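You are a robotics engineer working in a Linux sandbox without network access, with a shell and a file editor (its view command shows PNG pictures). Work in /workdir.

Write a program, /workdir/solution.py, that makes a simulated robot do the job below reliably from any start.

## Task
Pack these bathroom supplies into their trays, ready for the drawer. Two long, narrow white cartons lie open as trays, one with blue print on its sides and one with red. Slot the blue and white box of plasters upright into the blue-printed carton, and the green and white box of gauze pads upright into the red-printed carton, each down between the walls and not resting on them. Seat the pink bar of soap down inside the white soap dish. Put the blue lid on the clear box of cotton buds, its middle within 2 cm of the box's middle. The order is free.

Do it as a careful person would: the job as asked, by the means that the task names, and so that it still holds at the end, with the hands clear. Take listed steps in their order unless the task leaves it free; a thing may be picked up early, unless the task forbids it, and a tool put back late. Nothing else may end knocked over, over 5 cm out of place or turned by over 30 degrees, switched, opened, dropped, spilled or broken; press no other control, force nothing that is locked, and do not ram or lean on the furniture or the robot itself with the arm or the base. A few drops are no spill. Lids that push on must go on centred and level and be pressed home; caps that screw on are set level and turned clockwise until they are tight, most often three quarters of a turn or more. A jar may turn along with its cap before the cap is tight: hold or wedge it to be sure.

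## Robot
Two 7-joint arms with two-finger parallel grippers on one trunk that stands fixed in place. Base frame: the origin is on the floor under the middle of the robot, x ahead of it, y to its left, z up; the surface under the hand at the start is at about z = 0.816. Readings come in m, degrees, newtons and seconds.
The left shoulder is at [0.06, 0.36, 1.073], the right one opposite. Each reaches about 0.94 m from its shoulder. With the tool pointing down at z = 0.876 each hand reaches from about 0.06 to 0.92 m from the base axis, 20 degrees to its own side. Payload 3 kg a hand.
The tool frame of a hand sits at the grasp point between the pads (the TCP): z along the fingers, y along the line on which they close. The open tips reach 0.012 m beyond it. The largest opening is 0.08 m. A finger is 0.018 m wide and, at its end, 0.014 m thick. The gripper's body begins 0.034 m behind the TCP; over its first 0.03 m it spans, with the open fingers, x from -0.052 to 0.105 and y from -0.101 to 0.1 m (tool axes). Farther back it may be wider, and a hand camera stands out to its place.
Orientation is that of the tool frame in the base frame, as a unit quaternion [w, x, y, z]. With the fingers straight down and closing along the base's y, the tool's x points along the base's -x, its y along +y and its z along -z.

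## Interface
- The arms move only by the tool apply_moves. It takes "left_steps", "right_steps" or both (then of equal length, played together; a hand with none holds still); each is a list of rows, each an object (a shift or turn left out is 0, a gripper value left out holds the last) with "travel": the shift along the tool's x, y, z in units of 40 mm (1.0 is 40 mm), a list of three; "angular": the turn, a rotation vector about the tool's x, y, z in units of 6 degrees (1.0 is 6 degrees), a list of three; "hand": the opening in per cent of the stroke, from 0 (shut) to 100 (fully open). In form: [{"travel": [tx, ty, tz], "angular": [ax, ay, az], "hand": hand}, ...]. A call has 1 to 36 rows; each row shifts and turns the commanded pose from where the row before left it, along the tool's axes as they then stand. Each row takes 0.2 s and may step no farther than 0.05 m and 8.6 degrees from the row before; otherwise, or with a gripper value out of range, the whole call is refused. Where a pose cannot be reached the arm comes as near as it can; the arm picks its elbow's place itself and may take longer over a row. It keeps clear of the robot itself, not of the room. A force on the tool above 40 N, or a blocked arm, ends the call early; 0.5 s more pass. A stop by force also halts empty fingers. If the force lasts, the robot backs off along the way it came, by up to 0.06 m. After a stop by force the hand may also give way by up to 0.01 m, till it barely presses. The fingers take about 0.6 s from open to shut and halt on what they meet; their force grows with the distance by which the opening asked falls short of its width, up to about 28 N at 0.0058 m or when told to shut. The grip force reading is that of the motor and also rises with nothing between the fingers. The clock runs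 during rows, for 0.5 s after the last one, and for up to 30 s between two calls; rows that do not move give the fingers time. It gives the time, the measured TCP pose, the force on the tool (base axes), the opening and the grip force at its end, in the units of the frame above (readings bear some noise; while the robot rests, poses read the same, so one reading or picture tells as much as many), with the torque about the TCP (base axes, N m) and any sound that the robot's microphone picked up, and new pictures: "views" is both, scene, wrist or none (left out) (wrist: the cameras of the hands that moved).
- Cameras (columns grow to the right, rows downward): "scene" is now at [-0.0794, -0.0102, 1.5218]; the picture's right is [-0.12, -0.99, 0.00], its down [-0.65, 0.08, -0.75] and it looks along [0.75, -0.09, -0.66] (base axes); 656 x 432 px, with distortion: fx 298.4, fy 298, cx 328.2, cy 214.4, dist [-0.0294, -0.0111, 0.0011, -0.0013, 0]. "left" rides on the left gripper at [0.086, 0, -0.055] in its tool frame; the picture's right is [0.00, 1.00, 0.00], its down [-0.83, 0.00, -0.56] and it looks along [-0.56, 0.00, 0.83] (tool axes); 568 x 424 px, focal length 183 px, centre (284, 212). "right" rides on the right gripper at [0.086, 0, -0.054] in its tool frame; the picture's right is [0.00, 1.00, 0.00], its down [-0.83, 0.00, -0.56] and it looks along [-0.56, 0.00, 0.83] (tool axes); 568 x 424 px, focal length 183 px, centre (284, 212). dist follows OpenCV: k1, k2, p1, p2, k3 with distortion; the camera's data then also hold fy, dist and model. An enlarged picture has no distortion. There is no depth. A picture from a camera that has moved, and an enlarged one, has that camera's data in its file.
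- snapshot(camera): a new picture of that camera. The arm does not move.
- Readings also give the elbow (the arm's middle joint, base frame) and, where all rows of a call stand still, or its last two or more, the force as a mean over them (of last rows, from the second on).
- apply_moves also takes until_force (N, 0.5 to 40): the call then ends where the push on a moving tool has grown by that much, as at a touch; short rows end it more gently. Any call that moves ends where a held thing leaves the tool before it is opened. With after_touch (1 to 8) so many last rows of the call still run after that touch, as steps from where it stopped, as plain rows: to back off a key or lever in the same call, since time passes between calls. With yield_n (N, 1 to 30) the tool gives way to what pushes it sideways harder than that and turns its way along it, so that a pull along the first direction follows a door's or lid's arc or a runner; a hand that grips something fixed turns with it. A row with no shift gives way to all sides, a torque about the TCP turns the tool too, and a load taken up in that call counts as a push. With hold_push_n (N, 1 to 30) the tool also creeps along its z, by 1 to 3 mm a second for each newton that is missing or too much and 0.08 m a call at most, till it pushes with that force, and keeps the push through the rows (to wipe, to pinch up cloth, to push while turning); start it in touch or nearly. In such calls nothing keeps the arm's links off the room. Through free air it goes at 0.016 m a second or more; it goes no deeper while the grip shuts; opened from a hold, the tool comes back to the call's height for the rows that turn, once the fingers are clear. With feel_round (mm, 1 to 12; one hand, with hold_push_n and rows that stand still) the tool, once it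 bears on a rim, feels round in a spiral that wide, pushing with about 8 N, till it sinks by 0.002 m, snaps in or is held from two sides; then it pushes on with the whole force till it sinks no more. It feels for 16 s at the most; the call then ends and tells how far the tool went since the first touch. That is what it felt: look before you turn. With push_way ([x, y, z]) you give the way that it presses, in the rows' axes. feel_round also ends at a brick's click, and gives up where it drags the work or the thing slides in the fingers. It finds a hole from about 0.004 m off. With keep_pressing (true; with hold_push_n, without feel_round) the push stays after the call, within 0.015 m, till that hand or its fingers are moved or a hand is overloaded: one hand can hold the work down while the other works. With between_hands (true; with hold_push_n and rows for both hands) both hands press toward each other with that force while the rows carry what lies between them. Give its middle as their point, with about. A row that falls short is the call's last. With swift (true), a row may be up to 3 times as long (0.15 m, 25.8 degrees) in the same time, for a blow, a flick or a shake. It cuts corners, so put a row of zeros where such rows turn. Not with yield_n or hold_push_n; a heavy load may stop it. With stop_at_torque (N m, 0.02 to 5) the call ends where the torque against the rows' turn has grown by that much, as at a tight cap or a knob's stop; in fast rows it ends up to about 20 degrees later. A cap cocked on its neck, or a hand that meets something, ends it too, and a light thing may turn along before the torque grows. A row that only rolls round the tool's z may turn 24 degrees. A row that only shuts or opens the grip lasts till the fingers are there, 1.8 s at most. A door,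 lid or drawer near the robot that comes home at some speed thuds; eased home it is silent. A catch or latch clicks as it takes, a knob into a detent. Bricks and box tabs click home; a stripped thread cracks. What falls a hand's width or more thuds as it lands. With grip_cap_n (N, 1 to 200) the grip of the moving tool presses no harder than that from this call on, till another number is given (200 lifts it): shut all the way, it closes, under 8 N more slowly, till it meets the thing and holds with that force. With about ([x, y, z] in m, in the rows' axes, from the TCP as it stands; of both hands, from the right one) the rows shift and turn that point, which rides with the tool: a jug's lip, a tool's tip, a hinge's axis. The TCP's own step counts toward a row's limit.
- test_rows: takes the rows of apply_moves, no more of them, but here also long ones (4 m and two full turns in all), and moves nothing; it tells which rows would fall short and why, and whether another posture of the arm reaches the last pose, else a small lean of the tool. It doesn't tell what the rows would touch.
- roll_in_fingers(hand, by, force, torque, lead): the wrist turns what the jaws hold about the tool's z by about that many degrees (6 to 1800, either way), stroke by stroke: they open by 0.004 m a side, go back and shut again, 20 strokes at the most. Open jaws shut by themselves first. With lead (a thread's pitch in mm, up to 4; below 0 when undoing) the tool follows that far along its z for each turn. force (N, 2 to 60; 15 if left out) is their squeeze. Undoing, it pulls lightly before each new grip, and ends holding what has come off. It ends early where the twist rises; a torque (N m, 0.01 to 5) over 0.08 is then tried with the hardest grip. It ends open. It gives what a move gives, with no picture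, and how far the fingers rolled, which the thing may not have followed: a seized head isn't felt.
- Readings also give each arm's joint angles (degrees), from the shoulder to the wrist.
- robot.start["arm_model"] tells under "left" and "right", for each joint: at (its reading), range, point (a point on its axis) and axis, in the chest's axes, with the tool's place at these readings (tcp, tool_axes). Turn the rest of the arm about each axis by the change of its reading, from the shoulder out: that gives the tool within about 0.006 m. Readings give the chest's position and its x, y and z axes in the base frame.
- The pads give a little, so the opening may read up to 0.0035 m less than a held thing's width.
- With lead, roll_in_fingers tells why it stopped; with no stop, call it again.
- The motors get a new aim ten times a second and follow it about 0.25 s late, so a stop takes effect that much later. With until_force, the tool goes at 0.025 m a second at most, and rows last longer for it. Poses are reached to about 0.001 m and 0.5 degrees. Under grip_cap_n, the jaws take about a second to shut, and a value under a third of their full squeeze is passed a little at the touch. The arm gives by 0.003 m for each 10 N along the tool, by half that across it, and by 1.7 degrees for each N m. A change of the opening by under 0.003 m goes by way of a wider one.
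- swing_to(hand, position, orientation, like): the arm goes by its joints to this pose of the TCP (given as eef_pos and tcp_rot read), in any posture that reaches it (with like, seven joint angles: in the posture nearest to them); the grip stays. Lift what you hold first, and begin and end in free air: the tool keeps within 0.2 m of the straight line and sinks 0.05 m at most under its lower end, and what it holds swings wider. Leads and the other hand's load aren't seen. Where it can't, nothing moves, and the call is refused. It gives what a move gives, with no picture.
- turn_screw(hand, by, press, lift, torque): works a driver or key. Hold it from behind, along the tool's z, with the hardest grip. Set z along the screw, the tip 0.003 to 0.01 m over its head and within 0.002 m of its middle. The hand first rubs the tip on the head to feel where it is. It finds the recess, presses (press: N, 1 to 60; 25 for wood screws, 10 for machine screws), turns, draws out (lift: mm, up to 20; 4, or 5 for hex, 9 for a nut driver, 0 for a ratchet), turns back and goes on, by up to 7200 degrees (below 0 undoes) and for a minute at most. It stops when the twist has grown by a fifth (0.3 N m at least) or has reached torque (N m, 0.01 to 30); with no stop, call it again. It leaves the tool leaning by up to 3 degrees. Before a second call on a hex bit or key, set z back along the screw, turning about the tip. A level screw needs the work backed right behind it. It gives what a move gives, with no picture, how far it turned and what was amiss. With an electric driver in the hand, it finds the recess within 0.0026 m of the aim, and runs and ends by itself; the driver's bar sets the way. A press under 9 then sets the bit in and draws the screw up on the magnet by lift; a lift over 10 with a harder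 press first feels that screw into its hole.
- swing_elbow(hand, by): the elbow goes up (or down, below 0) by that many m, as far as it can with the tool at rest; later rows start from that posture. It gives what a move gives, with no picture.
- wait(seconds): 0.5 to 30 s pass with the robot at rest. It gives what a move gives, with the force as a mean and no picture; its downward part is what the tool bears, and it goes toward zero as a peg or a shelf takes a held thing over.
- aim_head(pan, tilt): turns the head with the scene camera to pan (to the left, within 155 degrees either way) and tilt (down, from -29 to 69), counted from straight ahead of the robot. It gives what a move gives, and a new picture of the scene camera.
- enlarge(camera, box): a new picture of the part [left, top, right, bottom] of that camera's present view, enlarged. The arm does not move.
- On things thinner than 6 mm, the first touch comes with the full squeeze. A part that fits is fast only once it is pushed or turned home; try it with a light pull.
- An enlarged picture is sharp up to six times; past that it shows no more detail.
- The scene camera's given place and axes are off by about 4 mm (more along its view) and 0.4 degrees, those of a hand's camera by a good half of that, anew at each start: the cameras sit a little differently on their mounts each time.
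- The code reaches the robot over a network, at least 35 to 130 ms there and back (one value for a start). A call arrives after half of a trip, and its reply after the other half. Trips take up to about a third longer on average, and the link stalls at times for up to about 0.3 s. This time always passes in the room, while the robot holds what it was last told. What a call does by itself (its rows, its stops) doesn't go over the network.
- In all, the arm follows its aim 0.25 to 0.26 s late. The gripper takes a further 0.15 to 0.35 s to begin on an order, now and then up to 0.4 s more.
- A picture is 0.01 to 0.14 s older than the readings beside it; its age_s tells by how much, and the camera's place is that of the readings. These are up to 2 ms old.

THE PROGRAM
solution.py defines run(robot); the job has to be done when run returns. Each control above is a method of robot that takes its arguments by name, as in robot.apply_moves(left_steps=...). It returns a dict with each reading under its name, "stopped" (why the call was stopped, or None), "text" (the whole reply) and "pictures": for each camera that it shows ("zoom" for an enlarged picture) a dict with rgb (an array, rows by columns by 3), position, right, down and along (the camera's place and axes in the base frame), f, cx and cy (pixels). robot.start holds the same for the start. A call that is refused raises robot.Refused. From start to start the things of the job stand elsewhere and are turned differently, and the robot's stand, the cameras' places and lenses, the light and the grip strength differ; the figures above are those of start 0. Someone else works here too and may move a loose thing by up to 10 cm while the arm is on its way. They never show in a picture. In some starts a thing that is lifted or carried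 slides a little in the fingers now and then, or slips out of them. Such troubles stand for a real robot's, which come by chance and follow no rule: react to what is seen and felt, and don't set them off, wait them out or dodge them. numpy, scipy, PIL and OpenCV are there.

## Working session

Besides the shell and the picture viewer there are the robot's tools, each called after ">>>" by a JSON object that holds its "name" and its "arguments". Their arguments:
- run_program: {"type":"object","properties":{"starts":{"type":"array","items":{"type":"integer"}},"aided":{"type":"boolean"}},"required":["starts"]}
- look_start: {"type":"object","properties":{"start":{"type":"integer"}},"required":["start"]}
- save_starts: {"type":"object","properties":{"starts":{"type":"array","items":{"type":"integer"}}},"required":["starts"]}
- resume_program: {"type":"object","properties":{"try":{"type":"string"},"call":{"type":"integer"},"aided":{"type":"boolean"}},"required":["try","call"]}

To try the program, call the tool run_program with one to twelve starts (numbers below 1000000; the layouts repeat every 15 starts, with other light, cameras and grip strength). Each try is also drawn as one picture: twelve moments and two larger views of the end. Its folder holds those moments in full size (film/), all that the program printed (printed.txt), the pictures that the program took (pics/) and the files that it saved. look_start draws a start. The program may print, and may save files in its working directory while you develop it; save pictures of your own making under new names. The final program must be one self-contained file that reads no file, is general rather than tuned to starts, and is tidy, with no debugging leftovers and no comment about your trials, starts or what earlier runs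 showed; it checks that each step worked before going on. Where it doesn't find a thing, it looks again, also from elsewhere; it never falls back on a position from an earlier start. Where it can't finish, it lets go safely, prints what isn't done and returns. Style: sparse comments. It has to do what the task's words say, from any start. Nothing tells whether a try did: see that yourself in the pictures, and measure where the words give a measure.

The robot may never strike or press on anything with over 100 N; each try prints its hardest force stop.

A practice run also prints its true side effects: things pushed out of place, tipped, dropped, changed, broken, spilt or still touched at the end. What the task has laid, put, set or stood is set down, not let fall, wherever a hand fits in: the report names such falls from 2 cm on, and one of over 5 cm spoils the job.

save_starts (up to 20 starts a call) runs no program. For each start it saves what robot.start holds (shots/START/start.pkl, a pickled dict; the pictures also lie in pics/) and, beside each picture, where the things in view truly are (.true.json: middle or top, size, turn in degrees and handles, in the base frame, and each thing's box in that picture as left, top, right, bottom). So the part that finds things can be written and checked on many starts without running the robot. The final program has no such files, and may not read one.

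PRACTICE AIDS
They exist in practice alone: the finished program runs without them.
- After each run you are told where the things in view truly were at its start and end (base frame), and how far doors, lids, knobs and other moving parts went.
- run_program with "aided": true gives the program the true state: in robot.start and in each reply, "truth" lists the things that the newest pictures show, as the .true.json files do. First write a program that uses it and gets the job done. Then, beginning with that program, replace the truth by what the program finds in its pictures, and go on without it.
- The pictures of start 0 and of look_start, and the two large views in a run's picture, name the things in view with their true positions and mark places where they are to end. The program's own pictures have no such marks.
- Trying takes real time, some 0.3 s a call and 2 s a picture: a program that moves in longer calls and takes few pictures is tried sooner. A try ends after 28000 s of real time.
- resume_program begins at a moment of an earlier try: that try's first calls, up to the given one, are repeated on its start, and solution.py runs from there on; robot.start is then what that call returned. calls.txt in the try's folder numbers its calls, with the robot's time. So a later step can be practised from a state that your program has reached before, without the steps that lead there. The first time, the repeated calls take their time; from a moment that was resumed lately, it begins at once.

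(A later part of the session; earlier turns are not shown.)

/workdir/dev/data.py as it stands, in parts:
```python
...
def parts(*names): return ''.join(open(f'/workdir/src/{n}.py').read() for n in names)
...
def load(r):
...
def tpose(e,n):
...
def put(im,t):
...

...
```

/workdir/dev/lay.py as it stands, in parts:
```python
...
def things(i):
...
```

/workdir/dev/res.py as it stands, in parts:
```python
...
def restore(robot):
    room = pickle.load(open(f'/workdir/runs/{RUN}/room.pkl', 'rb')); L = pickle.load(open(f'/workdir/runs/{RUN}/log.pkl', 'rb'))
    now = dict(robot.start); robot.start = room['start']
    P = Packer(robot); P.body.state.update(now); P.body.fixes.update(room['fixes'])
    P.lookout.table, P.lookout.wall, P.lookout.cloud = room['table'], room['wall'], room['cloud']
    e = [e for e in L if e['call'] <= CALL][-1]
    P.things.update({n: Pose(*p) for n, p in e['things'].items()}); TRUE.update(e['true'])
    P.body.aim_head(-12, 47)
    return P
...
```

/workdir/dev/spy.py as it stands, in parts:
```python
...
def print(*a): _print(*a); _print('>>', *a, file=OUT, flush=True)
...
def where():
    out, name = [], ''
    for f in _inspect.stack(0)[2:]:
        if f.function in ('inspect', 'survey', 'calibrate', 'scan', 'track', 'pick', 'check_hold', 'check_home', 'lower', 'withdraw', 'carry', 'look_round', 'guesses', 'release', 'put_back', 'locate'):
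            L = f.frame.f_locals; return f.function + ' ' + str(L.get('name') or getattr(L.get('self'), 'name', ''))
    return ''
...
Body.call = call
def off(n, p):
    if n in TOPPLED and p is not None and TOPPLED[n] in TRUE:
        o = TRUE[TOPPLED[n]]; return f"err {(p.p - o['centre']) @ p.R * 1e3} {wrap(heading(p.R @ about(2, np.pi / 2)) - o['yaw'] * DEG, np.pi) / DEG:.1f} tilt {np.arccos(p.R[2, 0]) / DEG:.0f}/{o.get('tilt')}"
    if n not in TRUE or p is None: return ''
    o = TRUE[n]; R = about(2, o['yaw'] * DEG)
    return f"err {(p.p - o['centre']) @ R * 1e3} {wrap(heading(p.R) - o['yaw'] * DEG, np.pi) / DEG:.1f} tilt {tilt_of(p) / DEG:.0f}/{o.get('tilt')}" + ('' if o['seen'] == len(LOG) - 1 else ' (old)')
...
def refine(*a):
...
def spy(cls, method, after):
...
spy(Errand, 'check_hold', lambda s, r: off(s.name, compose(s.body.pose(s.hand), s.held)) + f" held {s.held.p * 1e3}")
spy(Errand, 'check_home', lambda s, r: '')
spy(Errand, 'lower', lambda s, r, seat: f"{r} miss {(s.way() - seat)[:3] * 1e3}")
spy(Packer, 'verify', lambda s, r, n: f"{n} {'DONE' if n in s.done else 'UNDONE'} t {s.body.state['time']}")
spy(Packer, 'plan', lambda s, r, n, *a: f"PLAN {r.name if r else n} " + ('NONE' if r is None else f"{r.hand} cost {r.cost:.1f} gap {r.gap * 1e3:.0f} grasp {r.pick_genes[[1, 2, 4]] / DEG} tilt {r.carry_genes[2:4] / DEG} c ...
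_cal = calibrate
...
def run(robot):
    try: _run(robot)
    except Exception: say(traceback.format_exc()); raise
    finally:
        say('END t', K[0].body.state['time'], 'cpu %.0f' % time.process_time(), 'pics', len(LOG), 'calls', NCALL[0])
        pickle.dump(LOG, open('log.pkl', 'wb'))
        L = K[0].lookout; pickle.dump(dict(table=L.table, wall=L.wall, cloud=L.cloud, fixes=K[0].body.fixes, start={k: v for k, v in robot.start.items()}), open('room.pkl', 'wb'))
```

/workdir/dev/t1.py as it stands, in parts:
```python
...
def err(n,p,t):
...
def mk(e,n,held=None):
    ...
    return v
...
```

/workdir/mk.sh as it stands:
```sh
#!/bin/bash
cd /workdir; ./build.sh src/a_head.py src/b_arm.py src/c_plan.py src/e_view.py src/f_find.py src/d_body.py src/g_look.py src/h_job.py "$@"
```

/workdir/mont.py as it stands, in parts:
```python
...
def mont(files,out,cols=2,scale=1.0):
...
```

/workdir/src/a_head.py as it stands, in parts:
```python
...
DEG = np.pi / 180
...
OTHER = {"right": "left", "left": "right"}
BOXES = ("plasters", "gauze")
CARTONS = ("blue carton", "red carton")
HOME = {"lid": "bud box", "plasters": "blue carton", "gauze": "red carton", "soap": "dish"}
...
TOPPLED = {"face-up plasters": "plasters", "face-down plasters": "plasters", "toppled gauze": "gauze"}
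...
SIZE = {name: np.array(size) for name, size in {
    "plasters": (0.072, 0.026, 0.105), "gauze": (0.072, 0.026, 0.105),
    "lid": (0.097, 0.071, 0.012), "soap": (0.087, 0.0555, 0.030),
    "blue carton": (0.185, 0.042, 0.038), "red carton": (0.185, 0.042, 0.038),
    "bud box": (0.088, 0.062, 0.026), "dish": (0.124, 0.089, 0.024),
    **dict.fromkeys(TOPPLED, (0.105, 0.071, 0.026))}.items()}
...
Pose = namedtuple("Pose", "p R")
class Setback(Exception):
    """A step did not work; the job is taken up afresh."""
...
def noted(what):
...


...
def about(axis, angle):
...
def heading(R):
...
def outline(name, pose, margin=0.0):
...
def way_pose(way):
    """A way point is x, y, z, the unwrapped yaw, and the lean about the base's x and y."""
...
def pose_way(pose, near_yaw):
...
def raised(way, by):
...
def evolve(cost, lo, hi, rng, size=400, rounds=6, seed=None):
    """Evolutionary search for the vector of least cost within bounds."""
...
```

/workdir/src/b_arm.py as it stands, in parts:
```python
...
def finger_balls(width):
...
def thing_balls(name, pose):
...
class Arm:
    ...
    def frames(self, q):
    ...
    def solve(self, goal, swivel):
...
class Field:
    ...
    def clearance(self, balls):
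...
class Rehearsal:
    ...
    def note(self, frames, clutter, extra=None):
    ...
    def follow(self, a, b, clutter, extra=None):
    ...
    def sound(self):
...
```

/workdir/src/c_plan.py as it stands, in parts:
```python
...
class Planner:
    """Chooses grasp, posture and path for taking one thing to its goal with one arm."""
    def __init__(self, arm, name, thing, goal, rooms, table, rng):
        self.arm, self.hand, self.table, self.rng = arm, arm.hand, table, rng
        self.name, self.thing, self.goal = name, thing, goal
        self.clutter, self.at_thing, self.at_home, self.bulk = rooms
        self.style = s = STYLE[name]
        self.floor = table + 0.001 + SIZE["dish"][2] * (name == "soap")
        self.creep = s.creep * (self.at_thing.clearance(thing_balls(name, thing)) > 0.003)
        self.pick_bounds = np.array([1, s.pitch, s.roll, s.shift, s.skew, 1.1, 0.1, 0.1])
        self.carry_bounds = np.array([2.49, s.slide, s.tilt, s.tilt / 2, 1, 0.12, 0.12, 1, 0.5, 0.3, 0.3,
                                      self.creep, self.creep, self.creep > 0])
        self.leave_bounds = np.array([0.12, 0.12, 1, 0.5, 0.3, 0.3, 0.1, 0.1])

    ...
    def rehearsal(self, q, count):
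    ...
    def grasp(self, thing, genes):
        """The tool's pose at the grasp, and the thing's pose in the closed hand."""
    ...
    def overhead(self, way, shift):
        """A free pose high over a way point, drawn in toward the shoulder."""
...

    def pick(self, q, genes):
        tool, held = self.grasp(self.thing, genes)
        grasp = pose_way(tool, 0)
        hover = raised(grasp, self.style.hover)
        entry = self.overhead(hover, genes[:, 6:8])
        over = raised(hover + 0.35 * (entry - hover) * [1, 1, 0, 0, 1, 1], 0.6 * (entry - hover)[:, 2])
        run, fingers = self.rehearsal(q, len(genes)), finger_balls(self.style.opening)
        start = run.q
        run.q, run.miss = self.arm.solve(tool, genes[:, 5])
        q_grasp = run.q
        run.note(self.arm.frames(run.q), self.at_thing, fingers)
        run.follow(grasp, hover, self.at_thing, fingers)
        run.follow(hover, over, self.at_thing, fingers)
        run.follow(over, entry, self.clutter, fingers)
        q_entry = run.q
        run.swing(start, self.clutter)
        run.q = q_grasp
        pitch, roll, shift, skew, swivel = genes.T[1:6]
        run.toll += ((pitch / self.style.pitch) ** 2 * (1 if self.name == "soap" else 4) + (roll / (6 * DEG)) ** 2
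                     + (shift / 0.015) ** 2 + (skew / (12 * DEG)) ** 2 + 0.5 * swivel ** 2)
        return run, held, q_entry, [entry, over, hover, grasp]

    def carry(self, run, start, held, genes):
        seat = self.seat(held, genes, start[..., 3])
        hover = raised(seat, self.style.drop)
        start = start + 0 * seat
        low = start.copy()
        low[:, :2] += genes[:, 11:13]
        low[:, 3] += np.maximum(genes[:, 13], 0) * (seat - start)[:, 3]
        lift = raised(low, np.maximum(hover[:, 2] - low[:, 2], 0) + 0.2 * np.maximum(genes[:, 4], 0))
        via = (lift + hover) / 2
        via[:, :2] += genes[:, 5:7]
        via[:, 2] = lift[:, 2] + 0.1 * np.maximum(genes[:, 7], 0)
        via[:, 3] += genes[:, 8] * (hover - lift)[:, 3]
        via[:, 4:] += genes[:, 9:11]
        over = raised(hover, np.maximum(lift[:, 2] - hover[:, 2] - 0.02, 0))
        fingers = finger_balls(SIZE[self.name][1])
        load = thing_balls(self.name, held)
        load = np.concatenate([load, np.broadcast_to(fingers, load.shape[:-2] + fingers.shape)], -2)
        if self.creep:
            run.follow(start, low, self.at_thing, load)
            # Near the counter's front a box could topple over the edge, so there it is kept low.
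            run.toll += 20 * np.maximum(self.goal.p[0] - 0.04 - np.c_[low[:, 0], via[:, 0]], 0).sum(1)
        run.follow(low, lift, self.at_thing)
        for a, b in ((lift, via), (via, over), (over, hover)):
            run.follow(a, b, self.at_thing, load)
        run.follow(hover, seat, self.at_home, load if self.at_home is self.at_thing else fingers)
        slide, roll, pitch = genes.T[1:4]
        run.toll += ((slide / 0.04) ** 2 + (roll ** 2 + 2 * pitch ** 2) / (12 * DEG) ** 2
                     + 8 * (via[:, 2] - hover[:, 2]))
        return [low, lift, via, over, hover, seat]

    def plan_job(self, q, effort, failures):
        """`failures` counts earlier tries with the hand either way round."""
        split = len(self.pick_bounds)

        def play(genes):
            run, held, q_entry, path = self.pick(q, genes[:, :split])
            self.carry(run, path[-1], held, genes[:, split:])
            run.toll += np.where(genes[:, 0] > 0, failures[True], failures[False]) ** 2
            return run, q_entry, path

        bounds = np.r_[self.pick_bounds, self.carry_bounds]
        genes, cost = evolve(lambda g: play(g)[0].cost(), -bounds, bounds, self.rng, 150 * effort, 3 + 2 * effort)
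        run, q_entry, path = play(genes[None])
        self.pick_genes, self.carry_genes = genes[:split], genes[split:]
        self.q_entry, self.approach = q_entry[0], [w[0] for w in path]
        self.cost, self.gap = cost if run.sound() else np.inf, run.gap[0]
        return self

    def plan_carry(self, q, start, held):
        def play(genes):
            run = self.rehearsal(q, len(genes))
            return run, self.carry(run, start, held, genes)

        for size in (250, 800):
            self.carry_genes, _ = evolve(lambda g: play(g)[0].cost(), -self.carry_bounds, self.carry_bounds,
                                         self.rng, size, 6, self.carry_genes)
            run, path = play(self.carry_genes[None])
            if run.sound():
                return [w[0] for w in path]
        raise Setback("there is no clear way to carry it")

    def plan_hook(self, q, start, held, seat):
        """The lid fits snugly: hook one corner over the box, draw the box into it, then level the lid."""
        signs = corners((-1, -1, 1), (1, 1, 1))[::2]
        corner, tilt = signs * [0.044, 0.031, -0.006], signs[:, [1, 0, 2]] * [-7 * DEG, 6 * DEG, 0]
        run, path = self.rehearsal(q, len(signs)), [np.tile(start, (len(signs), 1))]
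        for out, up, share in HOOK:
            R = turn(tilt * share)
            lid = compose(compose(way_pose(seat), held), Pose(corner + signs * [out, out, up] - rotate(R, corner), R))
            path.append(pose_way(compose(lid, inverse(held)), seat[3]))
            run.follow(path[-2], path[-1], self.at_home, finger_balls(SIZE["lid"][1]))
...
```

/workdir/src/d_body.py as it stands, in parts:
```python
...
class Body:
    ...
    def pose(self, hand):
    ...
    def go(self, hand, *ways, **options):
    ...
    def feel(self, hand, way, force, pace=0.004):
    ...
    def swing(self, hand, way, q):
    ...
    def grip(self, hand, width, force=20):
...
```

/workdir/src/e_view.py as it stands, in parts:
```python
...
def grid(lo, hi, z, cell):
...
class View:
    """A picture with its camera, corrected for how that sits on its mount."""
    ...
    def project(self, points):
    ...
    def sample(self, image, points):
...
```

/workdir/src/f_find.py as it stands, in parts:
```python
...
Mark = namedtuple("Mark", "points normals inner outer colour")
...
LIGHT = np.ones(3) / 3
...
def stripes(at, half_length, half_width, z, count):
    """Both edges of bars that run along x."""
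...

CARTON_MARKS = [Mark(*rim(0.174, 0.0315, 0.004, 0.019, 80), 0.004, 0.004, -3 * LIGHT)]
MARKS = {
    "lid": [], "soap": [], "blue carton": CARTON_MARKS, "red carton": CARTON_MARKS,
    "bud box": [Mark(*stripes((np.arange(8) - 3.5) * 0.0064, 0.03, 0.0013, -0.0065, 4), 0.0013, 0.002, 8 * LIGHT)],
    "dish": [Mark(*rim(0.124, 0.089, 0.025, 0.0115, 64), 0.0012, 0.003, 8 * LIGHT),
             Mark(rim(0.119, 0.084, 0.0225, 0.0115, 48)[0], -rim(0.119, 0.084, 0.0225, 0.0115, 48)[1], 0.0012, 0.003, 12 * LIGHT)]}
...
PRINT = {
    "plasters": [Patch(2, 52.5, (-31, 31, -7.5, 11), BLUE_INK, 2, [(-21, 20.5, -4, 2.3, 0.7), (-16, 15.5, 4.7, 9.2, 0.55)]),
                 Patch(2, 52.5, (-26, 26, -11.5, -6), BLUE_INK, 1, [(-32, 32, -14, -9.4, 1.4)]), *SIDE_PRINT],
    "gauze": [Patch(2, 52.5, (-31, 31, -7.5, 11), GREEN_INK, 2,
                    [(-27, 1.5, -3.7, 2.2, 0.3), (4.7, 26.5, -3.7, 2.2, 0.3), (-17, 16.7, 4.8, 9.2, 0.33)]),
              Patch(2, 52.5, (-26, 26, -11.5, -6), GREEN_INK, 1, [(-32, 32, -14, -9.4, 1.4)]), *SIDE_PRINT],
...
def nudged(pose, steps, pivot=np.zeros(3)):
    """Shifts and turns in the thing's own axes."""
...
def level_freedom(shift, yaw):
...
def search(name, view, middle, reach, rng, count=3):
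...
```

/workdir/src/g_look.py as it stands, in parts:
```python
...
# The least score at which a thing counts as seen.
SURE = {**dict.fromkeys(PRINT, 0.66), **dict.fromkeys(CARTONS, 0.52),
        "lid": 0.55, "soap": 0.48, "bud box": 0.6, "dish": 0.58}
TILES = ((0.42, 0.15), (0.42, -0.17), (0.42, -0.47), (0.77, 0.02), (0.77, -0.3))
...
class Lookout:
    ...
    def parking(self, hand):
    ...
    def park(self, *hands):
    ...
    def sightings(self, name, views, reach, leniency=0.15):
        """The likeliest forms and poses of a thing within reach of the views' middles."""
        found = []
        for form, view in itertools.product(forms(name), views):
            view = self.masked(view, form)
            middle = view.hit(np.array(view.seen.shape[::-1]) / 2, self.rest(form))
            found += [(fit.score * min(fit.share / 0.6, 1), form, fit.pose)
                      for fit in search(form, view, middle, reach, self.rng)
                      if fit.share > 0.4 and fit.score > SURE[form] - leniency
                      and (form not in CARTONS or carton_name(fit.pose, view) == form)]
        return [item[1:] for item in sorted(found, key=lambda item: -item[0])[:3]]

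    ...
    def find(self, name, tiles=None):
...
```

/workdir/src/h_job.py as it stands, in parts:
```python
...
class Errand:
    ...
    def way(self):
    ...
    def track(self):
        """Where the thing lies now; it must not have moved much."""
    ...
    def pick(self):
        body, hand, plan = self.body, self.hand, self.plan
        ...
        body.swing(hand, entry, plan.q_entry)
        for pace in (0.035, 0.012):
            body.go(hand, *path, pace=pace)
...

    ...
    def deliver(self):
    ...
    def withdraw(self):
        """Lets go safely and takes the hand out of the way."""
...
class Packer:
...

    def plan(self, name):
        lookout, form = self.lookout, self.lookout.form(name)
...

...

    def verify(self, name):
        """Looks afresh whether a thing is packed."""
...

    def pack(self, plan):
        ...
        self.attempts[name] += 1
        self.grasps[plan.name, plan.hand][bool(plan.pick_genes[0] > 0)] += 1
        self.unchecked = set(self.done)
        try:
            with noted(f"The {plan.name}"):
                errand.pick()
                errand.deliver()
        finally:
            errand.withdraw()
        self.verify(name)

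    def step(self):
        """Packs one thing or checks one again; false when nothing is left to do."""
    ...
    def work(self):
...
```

View /workdir/view/a.png

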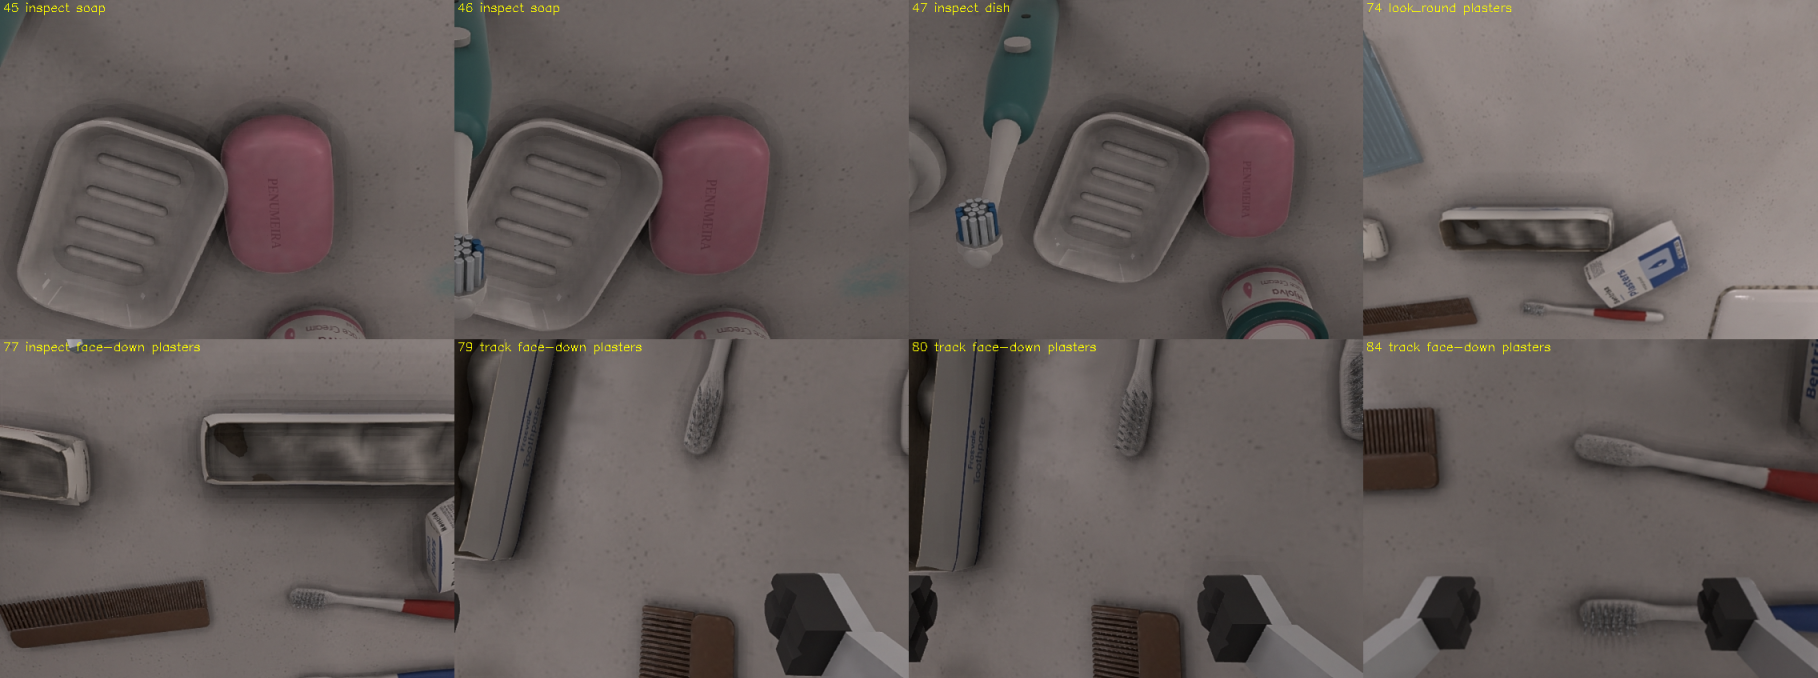

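```bash
cd /workdir && grep -n -B9 -A26 "lower #62" runs/029_start11/out.txt | cut -c1-170 | grep -v track; cat > dev/t23.py <<'E'
exec(open('/workdir/dev/t1.py').read().split("if __name__")[0])
ims=[]
for r in ('025_start1','026_start1'):
  L=load(r)
  for i,n in ((4,'plasters'),(11,'gauze')):
    e=L[i]; o=e['true'][n]; v=View(e['pic'],e['fix']); c=np.array(o['centre'])
    g=grid(c-[0.065,0.045,0],c+[0.065,0.045,0],c[2]+0.013,0.00025)
    ims.append(v.sample(v.rgb,g)[::-1,::-1,::-1].copy())
    for f in TOPPLED:
        F=search(f,v,c,0.03,rng)[0]; print(r,n,o['tilt'],f,'%.2f'%F.score,(F.pose.p-c)*1e3,heading(F.pose.R)/DEG//1)
mont(ims,'view/a.png',4,1)
E
python3 dev/t23.py
```

```text
36-  plan #55 c119 PLAN lid left cost 0.7 gap 28 grasp [0.1 0.  0. ] tilt [0. 0.] creep [0. 0.] 
39-  pick #58 c130 w 0.0704 t 232.8 0.76/0.72
40-  check_hold #59 c131 err [1.4 0.2 0.5] 0.8 tilt 0/0 held [-0.   0.   7.8] 0.76/0.72 0.78/0.72
41-  check_hold #60 c133 err [1.6 0.2 0.5] 0.8 tilt 0/0 held [-0.   0.   7.8] 0.77/0.72 0.79/0.72
42-  check_hold #61 c135 err [1.6 0.2 0.2] 0.4 tilt 0/0 held [-0.   0.   7.8] 0.72/0.73 0.74/0.72
43-  check_home #62 c136  0.54/0.27
44-   MOVED bud box [0.38, -0.116, 0.829] -126.0 -> [0.378, -0.121, 0.829] -126.0 0 at lower lid 246.8
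45:  lower #62 c139 False miss [ 1.6 -4.1  8.1] 
46-  check_hold #63 c141 err [ 2.1 -0.1 -0. ] -0.0 tilt 0/1 held [-0.   0.   7.8] 0.73/0.72 0.75/0.72
47-  check_home #64 c142  0.48/0.26
48-  lower #64 c145 False miss [ 2.1 -4.8  8.6] 
49->> The lid: it would not go into its seat.
50-  inspect #66 c158 lid [ 323. -347.  822.] err [ 0.9 -0.3 -0.1] -0.4 tilt 0/0 best 0.79 | 0.79/1.00 0.78/1.00
51-  inspect #67 c160 bud box [ 379. -123.  829.] err [-0.2  1.5 -0.1] -0.3 tilt 0/0 best 0.69 | 0.60/1.00 0.57/1.00
52-  verify #67 c160 lid UNDONE t 291.4 
53-  plan #67 c160 PLAN lid left cost 1.2 gap 26 grasp [0.5 0.  0. ] tilt [0. 0.] creep [0. 0.] 
54-  pick failed #67 call 164: the left hand did not arrive (out of reach) []
55->> The lid: the left hand did not arrive (out of reach).
56-  inspect #69 c172 lid [ 323. -347.  822.] err [ 0.9 -0.2 -0.1] -0.4 tilt 0/0 best 0.79 | 0.79/1.00 0.78/1.00
57-  inspect #70 c174 bud box [ 380. -123.  829.] err [-0.7  1.9 -0.1] -0.7 tilt 0/0 best 0.71 | 0.59/1.00 0.71/1.00
58-  verify #70 c174 lid UNDONE t 327.7 
59-  plan #70 c174 PLAN lid left cost 1.9 gap 26 grasp [0.7 0.  0. ] tilt [0. 0.] creep [0. 0.] 
62-  pick #73 c185 w 0.0706 t 356.2 0.78/0.72
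63-  check_hold #74 c186 err [ 2.7 -0.3  0.5] 0.4 tilt 0/0 held [-0.1  0.   7.9] 0.74/0.73 0.78/0.72
64-  check_hold #75 c188 err [ 3.  -0.1  0.5] 0.4 tilt 0/0 held [-0.1  0.   7.9] 0.74/0.73 0.79/0.72
65-  check_hold #76 c190 err [2.5 0.6 0.1] 0.6 tilt 0/0 held [-0.1  0.   7.9] 0.71/0.72 0.75/0.72
66-  check_home #77 c191  0.73/0.30
67-   MOVED bud box [0.378, -0.122, 0.829] -126.0 -> [0.381, -0.125, 0.829] -127.0 0 at lower lid 370.8
68-  lower #77 c194 True miss [ 1.4 -4.4  0.2] 
69-  inspect #79 c203 lid [ 382. -126.  840.] err [ 0.6  0.2 -0.1] 0.6 tilt 0/0 best 0.83 | 0.83/1.00 0.82/1.00
70-  verify #79 c203 lid DONE t 389.1 
71-  plan #79 c203 PLAN gauze left cost 1.1 gap 27 grasp [3.5 0.  0. ] tilt [0. 0.] creep [ 44.5 -50.8] 
025_start1 plasters 88 face-up plasters 0.19 [ 12.   -20.02   0.  ] 99.0
025_start1 plasters 88 face-down plasters 0.87 [-0.05 -1.    0.  ] -2.0
025_start1 plasters 88 toppled gauze 0.10 [-12.53  -6.87   0.  ] 24.0
025_start1 gauze 88 face-up plasters 0.37 [ -4.21 -12.82   0.  ] 145.0
025_start1 gauze 88 face-down plasters 0.50 [15.72 17.72  0.  ] -12.0
025_start1 gauze 88 toppled gauze 0.93 [-1.5  -0.33  0.  ] -2.0
026_start1 plasters 90 face-up plasters 0.92 [ 0.22 -1.02  0.  ] -180.0
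026_start1 plasters 90 face-down plasters 0.51 [-17.15 -24.91   0.  ] 173.0
026_start1 plasters 90 toppled gauze 0.34 [ 19.45 -23.87   0.  ] 103.0
026_start1 gauze 90 face-up plasters 0.36 [ 22.07 -21.47   0.  ] 106.0
026_start1 gauze 90 face-down plasters 0.55 [-16.88 -22.79   0.  ] 171.0
026_start1 gauze 90 toppled gauze 0.93 [0.72 0.35 0.  ] 179.0
```

View /workdir/view/a.png

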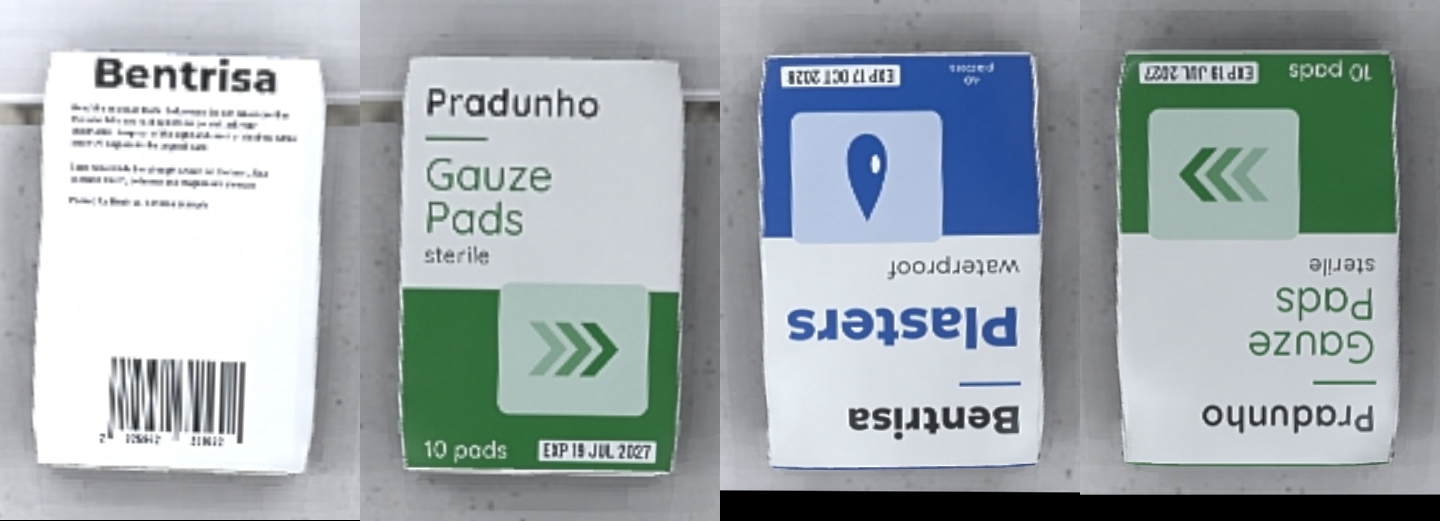

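```bash
cd /workdir && grep -E "bud box|inspect.*lid" runs/029_*/out.txt | grep -v ">>" | sed 's/runs.029_//; s/.out.txt://' | cut -c1-150; cat > dev/t24.py <<'E'
exec(open('/workdir/dev/t1.py').read().split("if __name__")[0])
ims=[]; L=load('029_start11')
for i,e in enumerate(L):
    if e['tag'] in('inspect bud box','check_home lid'):
        v=View(e['pic'],e['fix']); im=v.rgb[...,::-1].copy(); t=tpose(e,'bud box')
        for p,c in ((t,(0,255,0)),(Pose(*e['things'].get('bud box',t)),(0,0,255))):
            for u in v.project(outline('bud box',p)): cv2.circle(im,tuple(u.round().astype(int).tolist()),2,c,-1)
        ims.append(put(im,str(i)))
mont(ims,'view/a.png',3,1)
E
python3 dev/t24.py
```

```text
start11  inspect #24 c42 bud box [ 367. -112.  829.] err [  4.5 -12.5  -0.1] -0.6 tilt 0/0 best 0.70 | 0.58/1.00 0.70/1.00
start11  inspect #26 c46 lid [ 326. -348.  822.] err [ 0.9 -0.3 -0.1] 0.1 tilt 0/0 best 0.80 | 0.80/1.00 0.79/1.00
start11   MOVED bud box [0.38, -0.116, 0.829] -126.0 -> [0.378, -0.121, 0.829] -126.0 0 at lower lid 246.8
start11  inspect #66 c158 lid [ 323. -347.  822.] err [ 0.9 -0.3 -0.1] -0.4 tilt 0/0 best 0.79 | 0.79/1.00 0.78/1.00
start11  inspect #67 c160 bud box [ 379. -123.  829.] err [-0.2  1.5 -0.1] -0.3 tilt 0/0 best 0.69 | 0.60/1.00 0.57/1.00
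start11  inspect #69 c172 lid [ 323. -347.  822.] err [ 0.9 -0.2 -0.1] -0.4 tilt 0/0 best 0.79 | 0.79/1.00 0.78/1.00
start11  inspect #70 c174 bud box [ 380. -123.  829.] err [-0.7  1.9 -0.1] -0.7 tilt 0/0 best 0.71 | 0.59/1.00 0.71/1.00
start11   MOVED bud box [0.378, -0.122, 0.829] -126.0 -> [0.381, -0.125, 0.829] -127.0 0 at lower lid 370.8
start11  inspect #79 c203 lid [ 382. -126.  840.] err [ 0.6  0.2 -0.1] 0.6 tilt 0/0 best 0.83 | 0.83/1.00 0.82/1.00
start11  inspect #107 c279 lid [ 382. -125.  840.] err [ 0.5  0.  -0.1] 0.5 tilt 0/0 best 0.83 | 0.83/1.00 0.81/1.00
start12  inspect #24 c42 bud box [ 320. -163.  829.] err [1.  1.4 0.4] 0.0 tilt 0/0 best 0.86 | 0.60/1.00 0.60/1.00
start12  inspect #26 c46 lid [ 343. -486.  822.] err [-0.   0.5  0.4] 0.2 tilt 0/0 best 0.82 | 0.81/1.00 0.80/1.00
start12   MOVED bud box [0.321, -0.161, 0.829] -168.0 -> [0.317, -0.161, 0.829] -168.0 0 at lower lid 211.9
start12  inspect #56 c125 lid [ 317. -160.  840.] err [-0.7  0.3  0.4] 0.3 tilt 0/0 best 0.84 | 0.82/1.00 0.82/1.00
start12  inspect #94 c236 lid [ 317. -160.  840.] err [-0.8 -0.   0.4] 0.4 tilt 0/0 best 0.84 | 0.82/1.00 0.82/1.00
start13  inspect #24 c42 bud box [ 361. -181.  829.] err [0.8 1.  0.4] 0.1 tilt 0/0 best 0.91 | 0.63/1.00 0.62/1.00
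start13  inspect #26 c46 lid [ 360. -568.  822.] err [0.2 0.1 0.4] 0.1 tilt 0/0 best 0.80 | 0.80/1.00 0.79/1.00
start13   MOVED bud box [0.36, -0.18, 0.829] -90.0 -> [0.358, -0.177, 0.829] -90.0 0 at lower lid 208.7
start13   MOVED bud box [0.358, -0.177, 0.829] -90.0 -> [0.355, -0.177, 0.829] -90.0 0 at release lid 211.7
start13  inspect #58 c129 lid [ 355. -178.  840.] err [-0.7 -0.6  0.4] 0.2 tilt 0/0 best 0.84 | 0.82/1.00 0.82/1.00
start13  inspect #80 c192 lid [ 354. -178.  840.] err [-0.8 -0.4  0.4] 0.2 tilt 0/0 best 0.83 | 0.82/1.00 0.81/1.00
start14  inspect #24 c42 bud box [ 424. -172.  829.] err [-0.6  1.2 -0.4] 0.4 tilt 0/0 best 0.87 | 0.59/1.00 0.61/1.00
start14  inspect #26 c46 lid [ 444. -548.  822.] err [-0.1  0.3 -0.4] -0.1 tilt 0/0 best 0.81 | 0.80/1.00 0.80/1.00
start14   MOVED bud box [0.425, -0.172, 0.829] 64.0 -> [0.425, -0.176, 0.829] 64.0 0 at lower lid 208.0
start14  inspect #58 c129 lid [ 426. -177.  840.] err [-0.5  0.1 -0.4] 0.3 tilt 0/0 best 0.83 | 0.82/1.00 0.82/1.00
start14  inspect #83 c198 lid [ 426. -176.  840.] err [-0.6 -0.  -0.4] 0.3 tilt 0/0 best 0.83 | 0.82/1.00 0.82/1.00
start3  inspect #24 c42 bud box [ 398. -133.  829.] err [-0.7  0.8 -0.3] 0.1 tilt 0/0 best 0.92 | 0.58/1.00 0.50/1.00
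start3  inspect #26 c46 lid [ 539. -405.  822.] err [ 0.3  0.4 -0.3] -0.1 tilt 0/0 best 0.82 | 0.81/1.00 0.81/1.00
start3   MOVED bud box [0.399, -0.134, 0.829] 4.0 -> [0.396, -0.131, 0.829] 5.0 0 at lower lid 204.4
start3   MOVED bud box [0.396, -0.131, 0.829] 5.0 -> [0.396, -0.128, 0.829] 4.0 0 at release lid 207.2
start3  inspect #58 c129 lid [ 395. -127.  840.] err [ 0.5  0.2 -0.3] 0.2 tilt 0/0 best 0.84 | 0.82/1.00 0.82/1.00
start3  inspect #86 c204 lid [ 396. -127.  840.] err [ 0.6  0.2 -0.3] 0.3 tilt 0/0 best 0.84 | 0.82/1.00 0.82/1.00
start8  inspect #24 c42 bud box [360. -80. 829.] err [0.1 0.4 0.4] -0.3 tilt 0/0 best 0.92 | 0.69/1.00 0.62/1.00
start8  inspect #26 c46 lid [ 398. -420.  822.] err [-0.1 -0.3  0.4] -0.1 tilt 0/0 best 0.81 | 0.80/1.00 0.79/1.00
start8  inspect #58 c131 lid [358. -82. 840.] err [ 0.3 -0.1  0.4] -0.1 tilt 0/0 best 0.83 | 0.83/1.00 0.82/1.00
start8  inspect #83 c202 lid [358. -82. 840.] err [ 0.1 -0.1  0.4] -0.1 tilt 0/0 best 0.84 | 0.83/1.00 0.82/1.00
```

View /workdir/view/a.png

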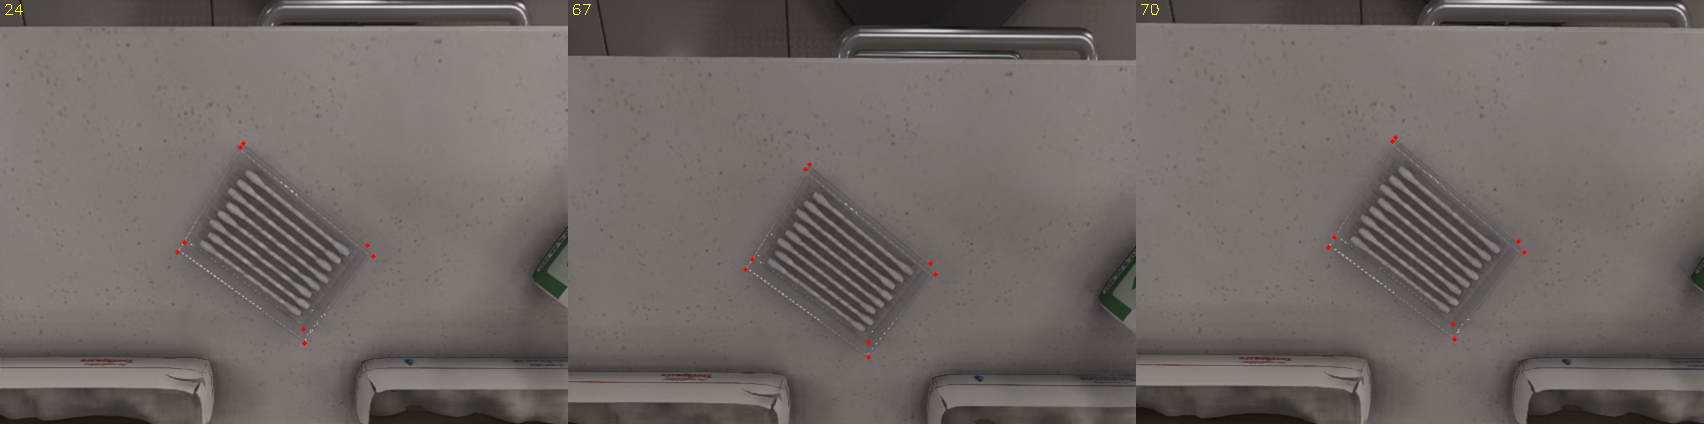

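```bash
cd /workdir && cat > dev/t25.py <<'E'
exec(open('/workdir/dev/t1.py').read().split("if __name__")[0]); exec(parts('g_look'))
n='bud box'; D=[]
for r in sorted(glob.glob('runs/020_*')+glob.glob('runs/027_*')+glob.glob('runs/029_*')):
    for i,e in enumerate(load(r[5:])):
        if e['tag']=='inspect bud box': D.append((r[5:],i,e))
M0=MARKS[n][:1]
def ends(k,w): p,nn=stripes([0],0.03,0.0256,-0.0065,k); return Mark(p,nn*6.4,0.0005,0.0005,w*LIGHT)
for name,M in (('old',M0),('ends12',M0+[ends(12,8)]),('ends20',M0+[ends(20,8)])):
    MARKS[n]=M; out=[]
    for r,i,e in D:
        v=mk(e,n); t=tpose(e,n)
        s=[refine(n,nudged(t,np.array([0,k*0.0064,0,0,0,0])),[v],level_freedom(0.002,2),rng).score for k in (0,-2,-1,1,2)]
        f=search(n,v,t.p+[0.005,0.007,0],0.035,rng)[0]
        out.append([s[0],s[0]-max(s[1:]),f.score,*np.abs(err(n,f.pose,t))])
    out=np.array(out); print(name,len(out),'min',out.min(0),'mean',out.mean(0),'max',out.max(0),D[out[:,1].argmin()][:2])
E
OMP_NUM_THREADS=1 python3 dev/t25.py
```

```text
old 21 min [ 0.69 -0.09  0.72  0.36  0.3   0.01] mean [0.87 0.14 0.87 1.2  1.48 0.31] max [0.93 0.27 0.93 4.28 5.69 1.05] ('029_start11', 67)
ends12 21 min [0.68 0.04 0.67 0.02 0.31 0.01] mean [0.86 0.29 0.86 0.92 1.12 0.28] max [0.93 0.41 0.93 2.54 2.   0.86] ('029_start11', 24)
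ends20 21 min [0.69 0.14 0.69 0.03 0.31 0.02] mean [0.86 0.36 0.86 0.91 1.1  0.35] max [0.93 0.46 0.93 2.62 1.97 1.03] ('029_start11', 24)
```

```bash
cd /workdir && python3 - <<'E'
def sub(f,a,b):
    s=open(f).read(); assert s.count(a)==1,(f,a,s.count(a)); open(f,'w').write(s.replace(a,b))
sub('src/f_find.py','''CARTON_MARKS = [''','''BUD_PITCH = 0.0064
BUD_ROW = stripes([0], 0.03, 4 * BUD_PITCH, -0.0065, 20)
CARTON_MARKS = [''')
sub('src/f_find.py','''    "bud box": [Mark(*stripes((np.arange(8) - 3.5) * 0.0064, 0.03, 0.0013, -0.0065, 4), 0.0013, 0.002, 8 * LIGHT)],''',
'''    # Each bud against its gaps, and the outermost ones against the place of a further one.
    "bud box": [Mark(*stripes((np.arange(8) - 3.5) * BUD_PITCH, 0.03, 0.0013, -0.0065, 4), 0.0013, 0.002, 8 * LIGHT),
                Mark(BUD_ROW[0], BUD_ROW[1] * BUD_PITCH / 0.001, 0.0005, 0.0005, 8 * LIGHT)],''')
sub('src/g_look.py','''SURE = {**dict.fromkeys(PRINT, 0.66), **dict.fromkeys(CARTONS, 0.52),
        "lid"''','''SURE = {**dict.fromkeys(PRINT, 0.66), **dict.fromkeys(CARTONS, 0.52), "face-down plasters": 0.78,
        "lid"''')
sub('src/g_look.py','''found += [(fit.score * min(fit.share / 0.6, 1), form, fit.pose)''','''found += [(fit.score * min(fit.share / 0.6, 1) - SURE[form], form, fit.pose)''')
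sub('src/g_look.py','''sorted(found, key=lambda item: -item[0])[:3]]''','''sorted(found, key=lambda item: -item[0])[:4]]''')
s=open('src/c_plan.py').read()
old=s[s.index("    def pick(self"):s.index("    def carry(self")]
new='''    def descend(self, q, bottom, fingers, genes):
        """Rehearses the way from a posture down to a way point, and stays there."""
        hover = raised(bottom, self.style.hover)
        entry = self.overhead(hover, genes[:, 6:8])
        over = raised(hover + 0.35 * (entry - hover) * [1, 1, 0, 0, 1, 1], 0.6 * (entry - hover)[:, 2])
        run = self.rehearsal(q, len(genes))
        start = run.q
        run.q, run.miss = self.arm.solve(way_pose(bottom), genes[:, 5])
        q_bottom = run.q
        run.note(self.arm.frames(run.q), self.at_thing, fingers)
        run.follow(bottom, hover, self.at_thing, fingers)
        run.follow(hover, over, self.at_thing, fingers)
        run.follow(over, entry, self.clutter, fingers)
        q_entry = run.q
        run.swing(start, self.clutter)
        run.q = q_bottom
        run.toll += 0.5 * genes[:, 5] ** 2
        return run, q_entry, [entry, over, hover, bottom]

    def adopt(self, play, bounds, effort):
        genes, cost = evolve(lambda g: play(g)[0].cost(), -bounds, bounds, self.rng, 150 * effort, 3 + 2 * effort)
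        run, q_entry, path = play(genes[None])
        self.q_entry, self.approach = q_entry[0], [w[0] for w in path]
        self.cost, self.gap = cost if run.sound() else np.inf, run.gap[0]
        return genes

'''
s=s.replace(old,new)
old=s[s.index("    def plan_job(self"):s.index("    def plan_carry(self")]
new='''    def plan_job(self, q, effort, failures):
        """`failures` counts earlier tries with the hand either way round."""
        split = len(self.pick_bounds)

        def play(genes):
            tool, held = self.grasp(self.thing, genes)
            run, q_entry, path = self.descend(q, pose_way(tool, 0), finger_balls(self.style.opening), genes)
            self.carry(run, path[-1], held, genes[:, split:])
            flip, pitch, roll, shift, skew = genes.T[:5]
            run.toll += ((pitch / self.style.pitch) ** 2 * (1 if self.name == "soap" else 4) + (roll / (6 * DEG)) ** 2
                         + (shift / 0.015) ** 2 + (skew / (12 * DEG)) ** 2
                         + np.where(flip > 0, failures[True], failures[False]) ** 2)
            return run, q_entry, path

        genes = self.adopt(play, np.r_[self.pick_bounds, self.carry_bounds], effort)
        self.pick_genes, self.carry_genes = genes[:split], genes[split:]
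        return self

    def plan_drag(self, q, front):
        """A thing that is hemmed in is drawn into the open, by pressing on it with the shut fingers."""
        half = SIZE[self.name][2] / 2
        top = self.thing.p + half * self.thing.R[:, 2]
        lying = thing_balls(self.name, Pose(np.r_[top[:2], self.table + half], about(2, heading(self.thing.R))))

        def play(genes):
            press = np.c_[np.zeros((len(genes), 3)), genes[:, 2] * np.pi, genes[:, 3:5]]
            press[:, :3] = top - 0.012 * way_pose(press).R[..., 2]
            shift = genes[:, :2] @ np.eye(2, 6)
            run, q_entry, path = self.descend(q, press, finger_balls(0), genes)
            run.follow(press, press + shift, self.at_thing, finger_balls(0))
            rooms = [self.at_thing.clearance(lying + t * shift[:, None, :4]) for t in (0, 0.25, 0.5, 0.75, 1)]
            run.toll += (sum(300 * np.maximum(min(rooms[0][0], 0.01) - room, 0) for room in rooms)
                         + 8 * np.maximum(1 - rooms[-1] / 0.035, 0) + 10 * np.sum(genes[:, 3:5] ** 2, 1)
                         + 300 * np.maximum(min(front, top[0]) - top[0] - shift[:, 0], 0)
                         + 30 * np.abs(np.linalg.norm(shift, axis=1) - 0.05))
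            return run, q_entry, path

        self.drag = self.adopt(play, np.array([0.08, 0.08, 1, 0.6, 0.6, 1.1, 0.1, 0.1]), 3)[:2] @ np.eye(2, 6)
        return self

'''
s=s.replace(old,new)
s=s.replace('''        self.name, self.thing, self.goal = name, thing, goal
''','''        self.name, self.thing, self.goal, self.drag = name, thing, goal, None
''')
open('src/c_plan.py','w').write(s)

s=open('src/h_job.py').read()
old=s[s.index("    def pick(self"):s.index("        for pace in (0.035, 0.012)")]
new='''    def enter(self, opening):
        self.lookout.park(OTHER[self.hand])
        self.body.grip(self.hand, opening)
        self.body.swing(self.hand, self.plan.approach[0], self.plan.q_entry)

    def drag(self):
        body, hand = self.body, self.hand
        _, *path, press = self.plan.approach
        self.enter(0)
        body.go(hand, *path)
        self.track()
        body.go(hand, raised(press, 0.02), pace=0.01)
        if not body.feel(hand, raised(press, -0.012), 3):
            raise Setback("the fingers did not meet it")
        body.play({hand: [self.way() + self.plan.drag]}, 0.004, hold_push_n=6)
        self.lookout.things[self.name] = Pose(self.plan.thing.p + self.plan.drag[:3], self.plan.thing.R)

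    def pick(self):
        body, hand, plan = self.body, self.hand, self.plan
        _, *path, grasp = plan.approach
        self.enter(self.style.opening)
'''
s=s.replace(old,new)
old=s[s.index("    def plan(self, name)"):s.index("    def verify(self")]
new='''    def plan(self, name, drag=False):
        lookout, form = self.lookout, self.lookout.form(name)
        thing, goal, plans = self.things[form], self.goal(form), []
        effort = min((3 if form in BOXES + ("lid",) else 4) + self.attempts[name], 6)
        for hand, arm in self.body.arms.items():
            if all(np.linalg.norm((pose.p - arm.shoulder)[:2]) < 0.9 for pose in (thing, thing if drag else goal)):
                planner = Planner(arm, form, thing, goal, lookout.rooms(form, hand), lookout.table, self.rng)
                q = lookout.parking(hand)[1]
                plans.append(planner.plan_drag(q, lookout.first_seen[name].p[0]) if drag else
                             planner.plan_job(q, effort, self.grasps[form, hand]))
        return min((plan for plan in plans if np.isfinite(plan.cost)), key=lambda plan: plan.cost, default=None)

    def choose(self, names):
        """The plan for the first thing with room to spare, or else for the one with the most, or else a drag."""
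        plans, stuck = [], []
        for name in names:
            if all(self.lookout.form(n) or self.lookout.find(n) for n in (name, HOME[name])):
                plan = self.plan(name)
                if plan and plan.gap > 0.006:
                    return plan
                plans.append(plan) if plan else stuck.append(name)
            else:
                self.attempts[name] += 3
        drags = (self.plan(name, drag=True) for name in stuck if name not in BOXES or name not in self.things)
        return max(plans, key=lambda plan: plan.gap) if plans else next(filter(None, drags), None)

'''
s=s.replace(old,new)
old=s[s.index("        self.grasps[plan.name, plan.hand][bool"):s.index("        finally:\n            errand.withdraw()")]
new='''        self.unchecked = set(self.done)
        try:
            with noted(f"The {plan.name}"):
                if plan.drag is None:
                    self.grasps[plan.name, plan.hand][bool(plan.pick_genes[0] > 0)] += 1
                    errand.pick()
                    errand.deliver()
                else:
                    errand.drag()
'''
s=s.replace(old,new)
open('src/h_job.py','w').write(s)

s=open('dev/spy.py').read()
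s=s.replace('''spy(Packer, 'plan', lambda s, r, n, *a: f"PLAN {r.name if r else n} " + ('NONE' if r is None else f"''','''spy(Packer, 'plan', lambda s, r, n, *a, **k: f"PLAN {r.name if r else n} " + ('NONE' if r is None else f"DRAG {r.hand} cost {r.cost:.1f} gap {r.gap * 1e3:.0f} {r.drag[:2] * 1e3} way {r.approach[-1][3:] / DEG}" if r.drag is not None else f"''')
s=s.replace("'locate')","'drag')")
s=s.replace("def off(n, p):","spy_drag = lambda s, r: f\"F {s.body.state[s.hand + '_force']} went {(s.way() - s.plan.approach[-1])[:3] * 1e3}\"\ndef off(n, p):")
s=s.replace("spy(Errand, 'check_home'","spy(Errand, 'drag', spy_drag)\nspy(Errand, 'check_home'")
s=s.replace("fixes=K[0].body.fixes,","fixes=K[0].body.fixes, first={n: tuple(p) for n, p in L.first_seen.items()},")
open('dev/spy.py','w').write(s)
s=open('dev/res.py').read()
s=s.replace("    P.body.aim_head","    P.lookout.first_seen.update({n: Pose(*p) for n, p in room.get('first', next(x for x in L if x['tag'] == 'scan')['things'] if any(x['tag'] == 'scan' for x in L) else {}).items()})\n    P.body.aim_head")
open('dev/res.py','w').write(s)
E
cat > dev/x6.py <<'E'
RUN, CALL = '029_start12', 999
def main(P):
    P.done |= {'lid', 'gauze'}
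    P.work(); print(P.done)
E
./mk.sh dev/spy.py dev/res.py dev/x6.py
```

```text
1662 solution.py
```

>>> {"name": "resume_program", "arguments": {"try": "029_start12", "call": 237, "aided": true}}

```text
start 12: the program ran to its end; ended at 714 s after 91 calls; force stops 0; side effects: none; picture: runs/030_start12/film.png
truly, at the start (base frame, m): box of plasters middle [0.328, 0.178, 0.868], turned -176.0 degrees; toothpaste box top [0.42, -0.02, 0.819], turned -90.0 degrees; box of gauze pads middle [0.307, -0.013, 0.868], turned -60.0 degrees; toothpaste box top [0.422, -0.284, 0.819], turned -97.0 degrees; bar of soap middle [0.833, -0.114, 0.831], turned 75.0 degrees; soap dish top [0.821, -0.281, 0.826], turned 160.0 degrees; cotton bud box lid middle [0.343, -0.486, 0.822], turned -90.0 degrees; cotton bud box middle [0.321, -0.161, 0.829], turned -168.0 degrees; tumbler middle [0.73, 0.13, 0.862], turned -90.0 degrees; toothbrush button middle [0.685, -0.33, 0.906], slid to -0.0 (shut 0.0, open 0.002); hairbrush middle [0.546, -0.46, 0.836], turned -96.0 degrees; toothbrush middle [0.6, 0.06, 0.824], turned -86.0 degrees; electric toothbrush middle [0.7, -0.33, 0.923], turned -90.0 degrees; toothbrush pot middle [0.77, 0.0, 0.866], turned -90.0 degrees; toothbrush middle [0.53, 0.05, 0.824], turned -95.0 degrees; toothpaste box middle [0.422, -0.284, 0.835], turned -97.0 degrees
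truly, at the end (base frame, m): box of plasters middle [0.421, -0.019, 0.871], turned -91.0 degrees; toothpaste box top [0.42, -0.02, 0.819], turned -90.0 degrees; box of gauze pads middle [0.423, -0.285, 0.871], turned -97.0 degrees; toothpaste box top [0.422, -0.284, 0.819], turned -97.0 degrees; bar of soap middle [0.825, -0.278, 0.84], turned -19.0 degrees; soap dish top [0.821, -0.281, 0.826], turned 160.0 degrees; cotton bud box lid middle [0.317, -0.159, 0.84], turned -168.0 degrees; cotton bud box middle [0.317, -0.159, 0.829], turned -167.0 degrees; toothpaste box middle [0.422, -0.284, 0.835], turned -97.0 degrees; comb middle [0.54, -0.2, 0.818], turned -83.0 degrees; cotton bud middle [0.322, -0.182, 0.822], turned -167.0 degrees; cotton bud middle [0.322, -0.175, 0.822], turned -166.0 degrees; cotton bud middle [0.318, -0.17, 0.822], turned -166.0 degrees; cotton bud middle [0.318, -0.163, 0.822], turned -166.0 degrees; cotton bud middle [0.318, -0.157, 0.822], turned -166.0 degrees; cotton bud middle [0.314, -0.151, 0.822], turned -166.0 degrees
truly, parts that move: toothbrush button slides from 0 (shut) to 2 (open) mm: -0 at the start, -0 to -0 on the way, -0 at the end; hair dryer switch slides from 0 (shut) to 16 (open) mm: 0 at the start, 0 to 0 on the way, 0 at the end; top supply drawer slides from 0 (shut) to 400 (open) mm: 0 at the start, 0 to 0 on the way, 0 at the end; top toiletry drawer slides from 0 (shut) to 400 (open) mm: 0 at the start, 0 to 0 on the way, 0 at the end
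The soap: it is not where it was.
The face-up plasters: it is not where it was.
{'soap', 'plasters', 'lid', 'gauze'}
```

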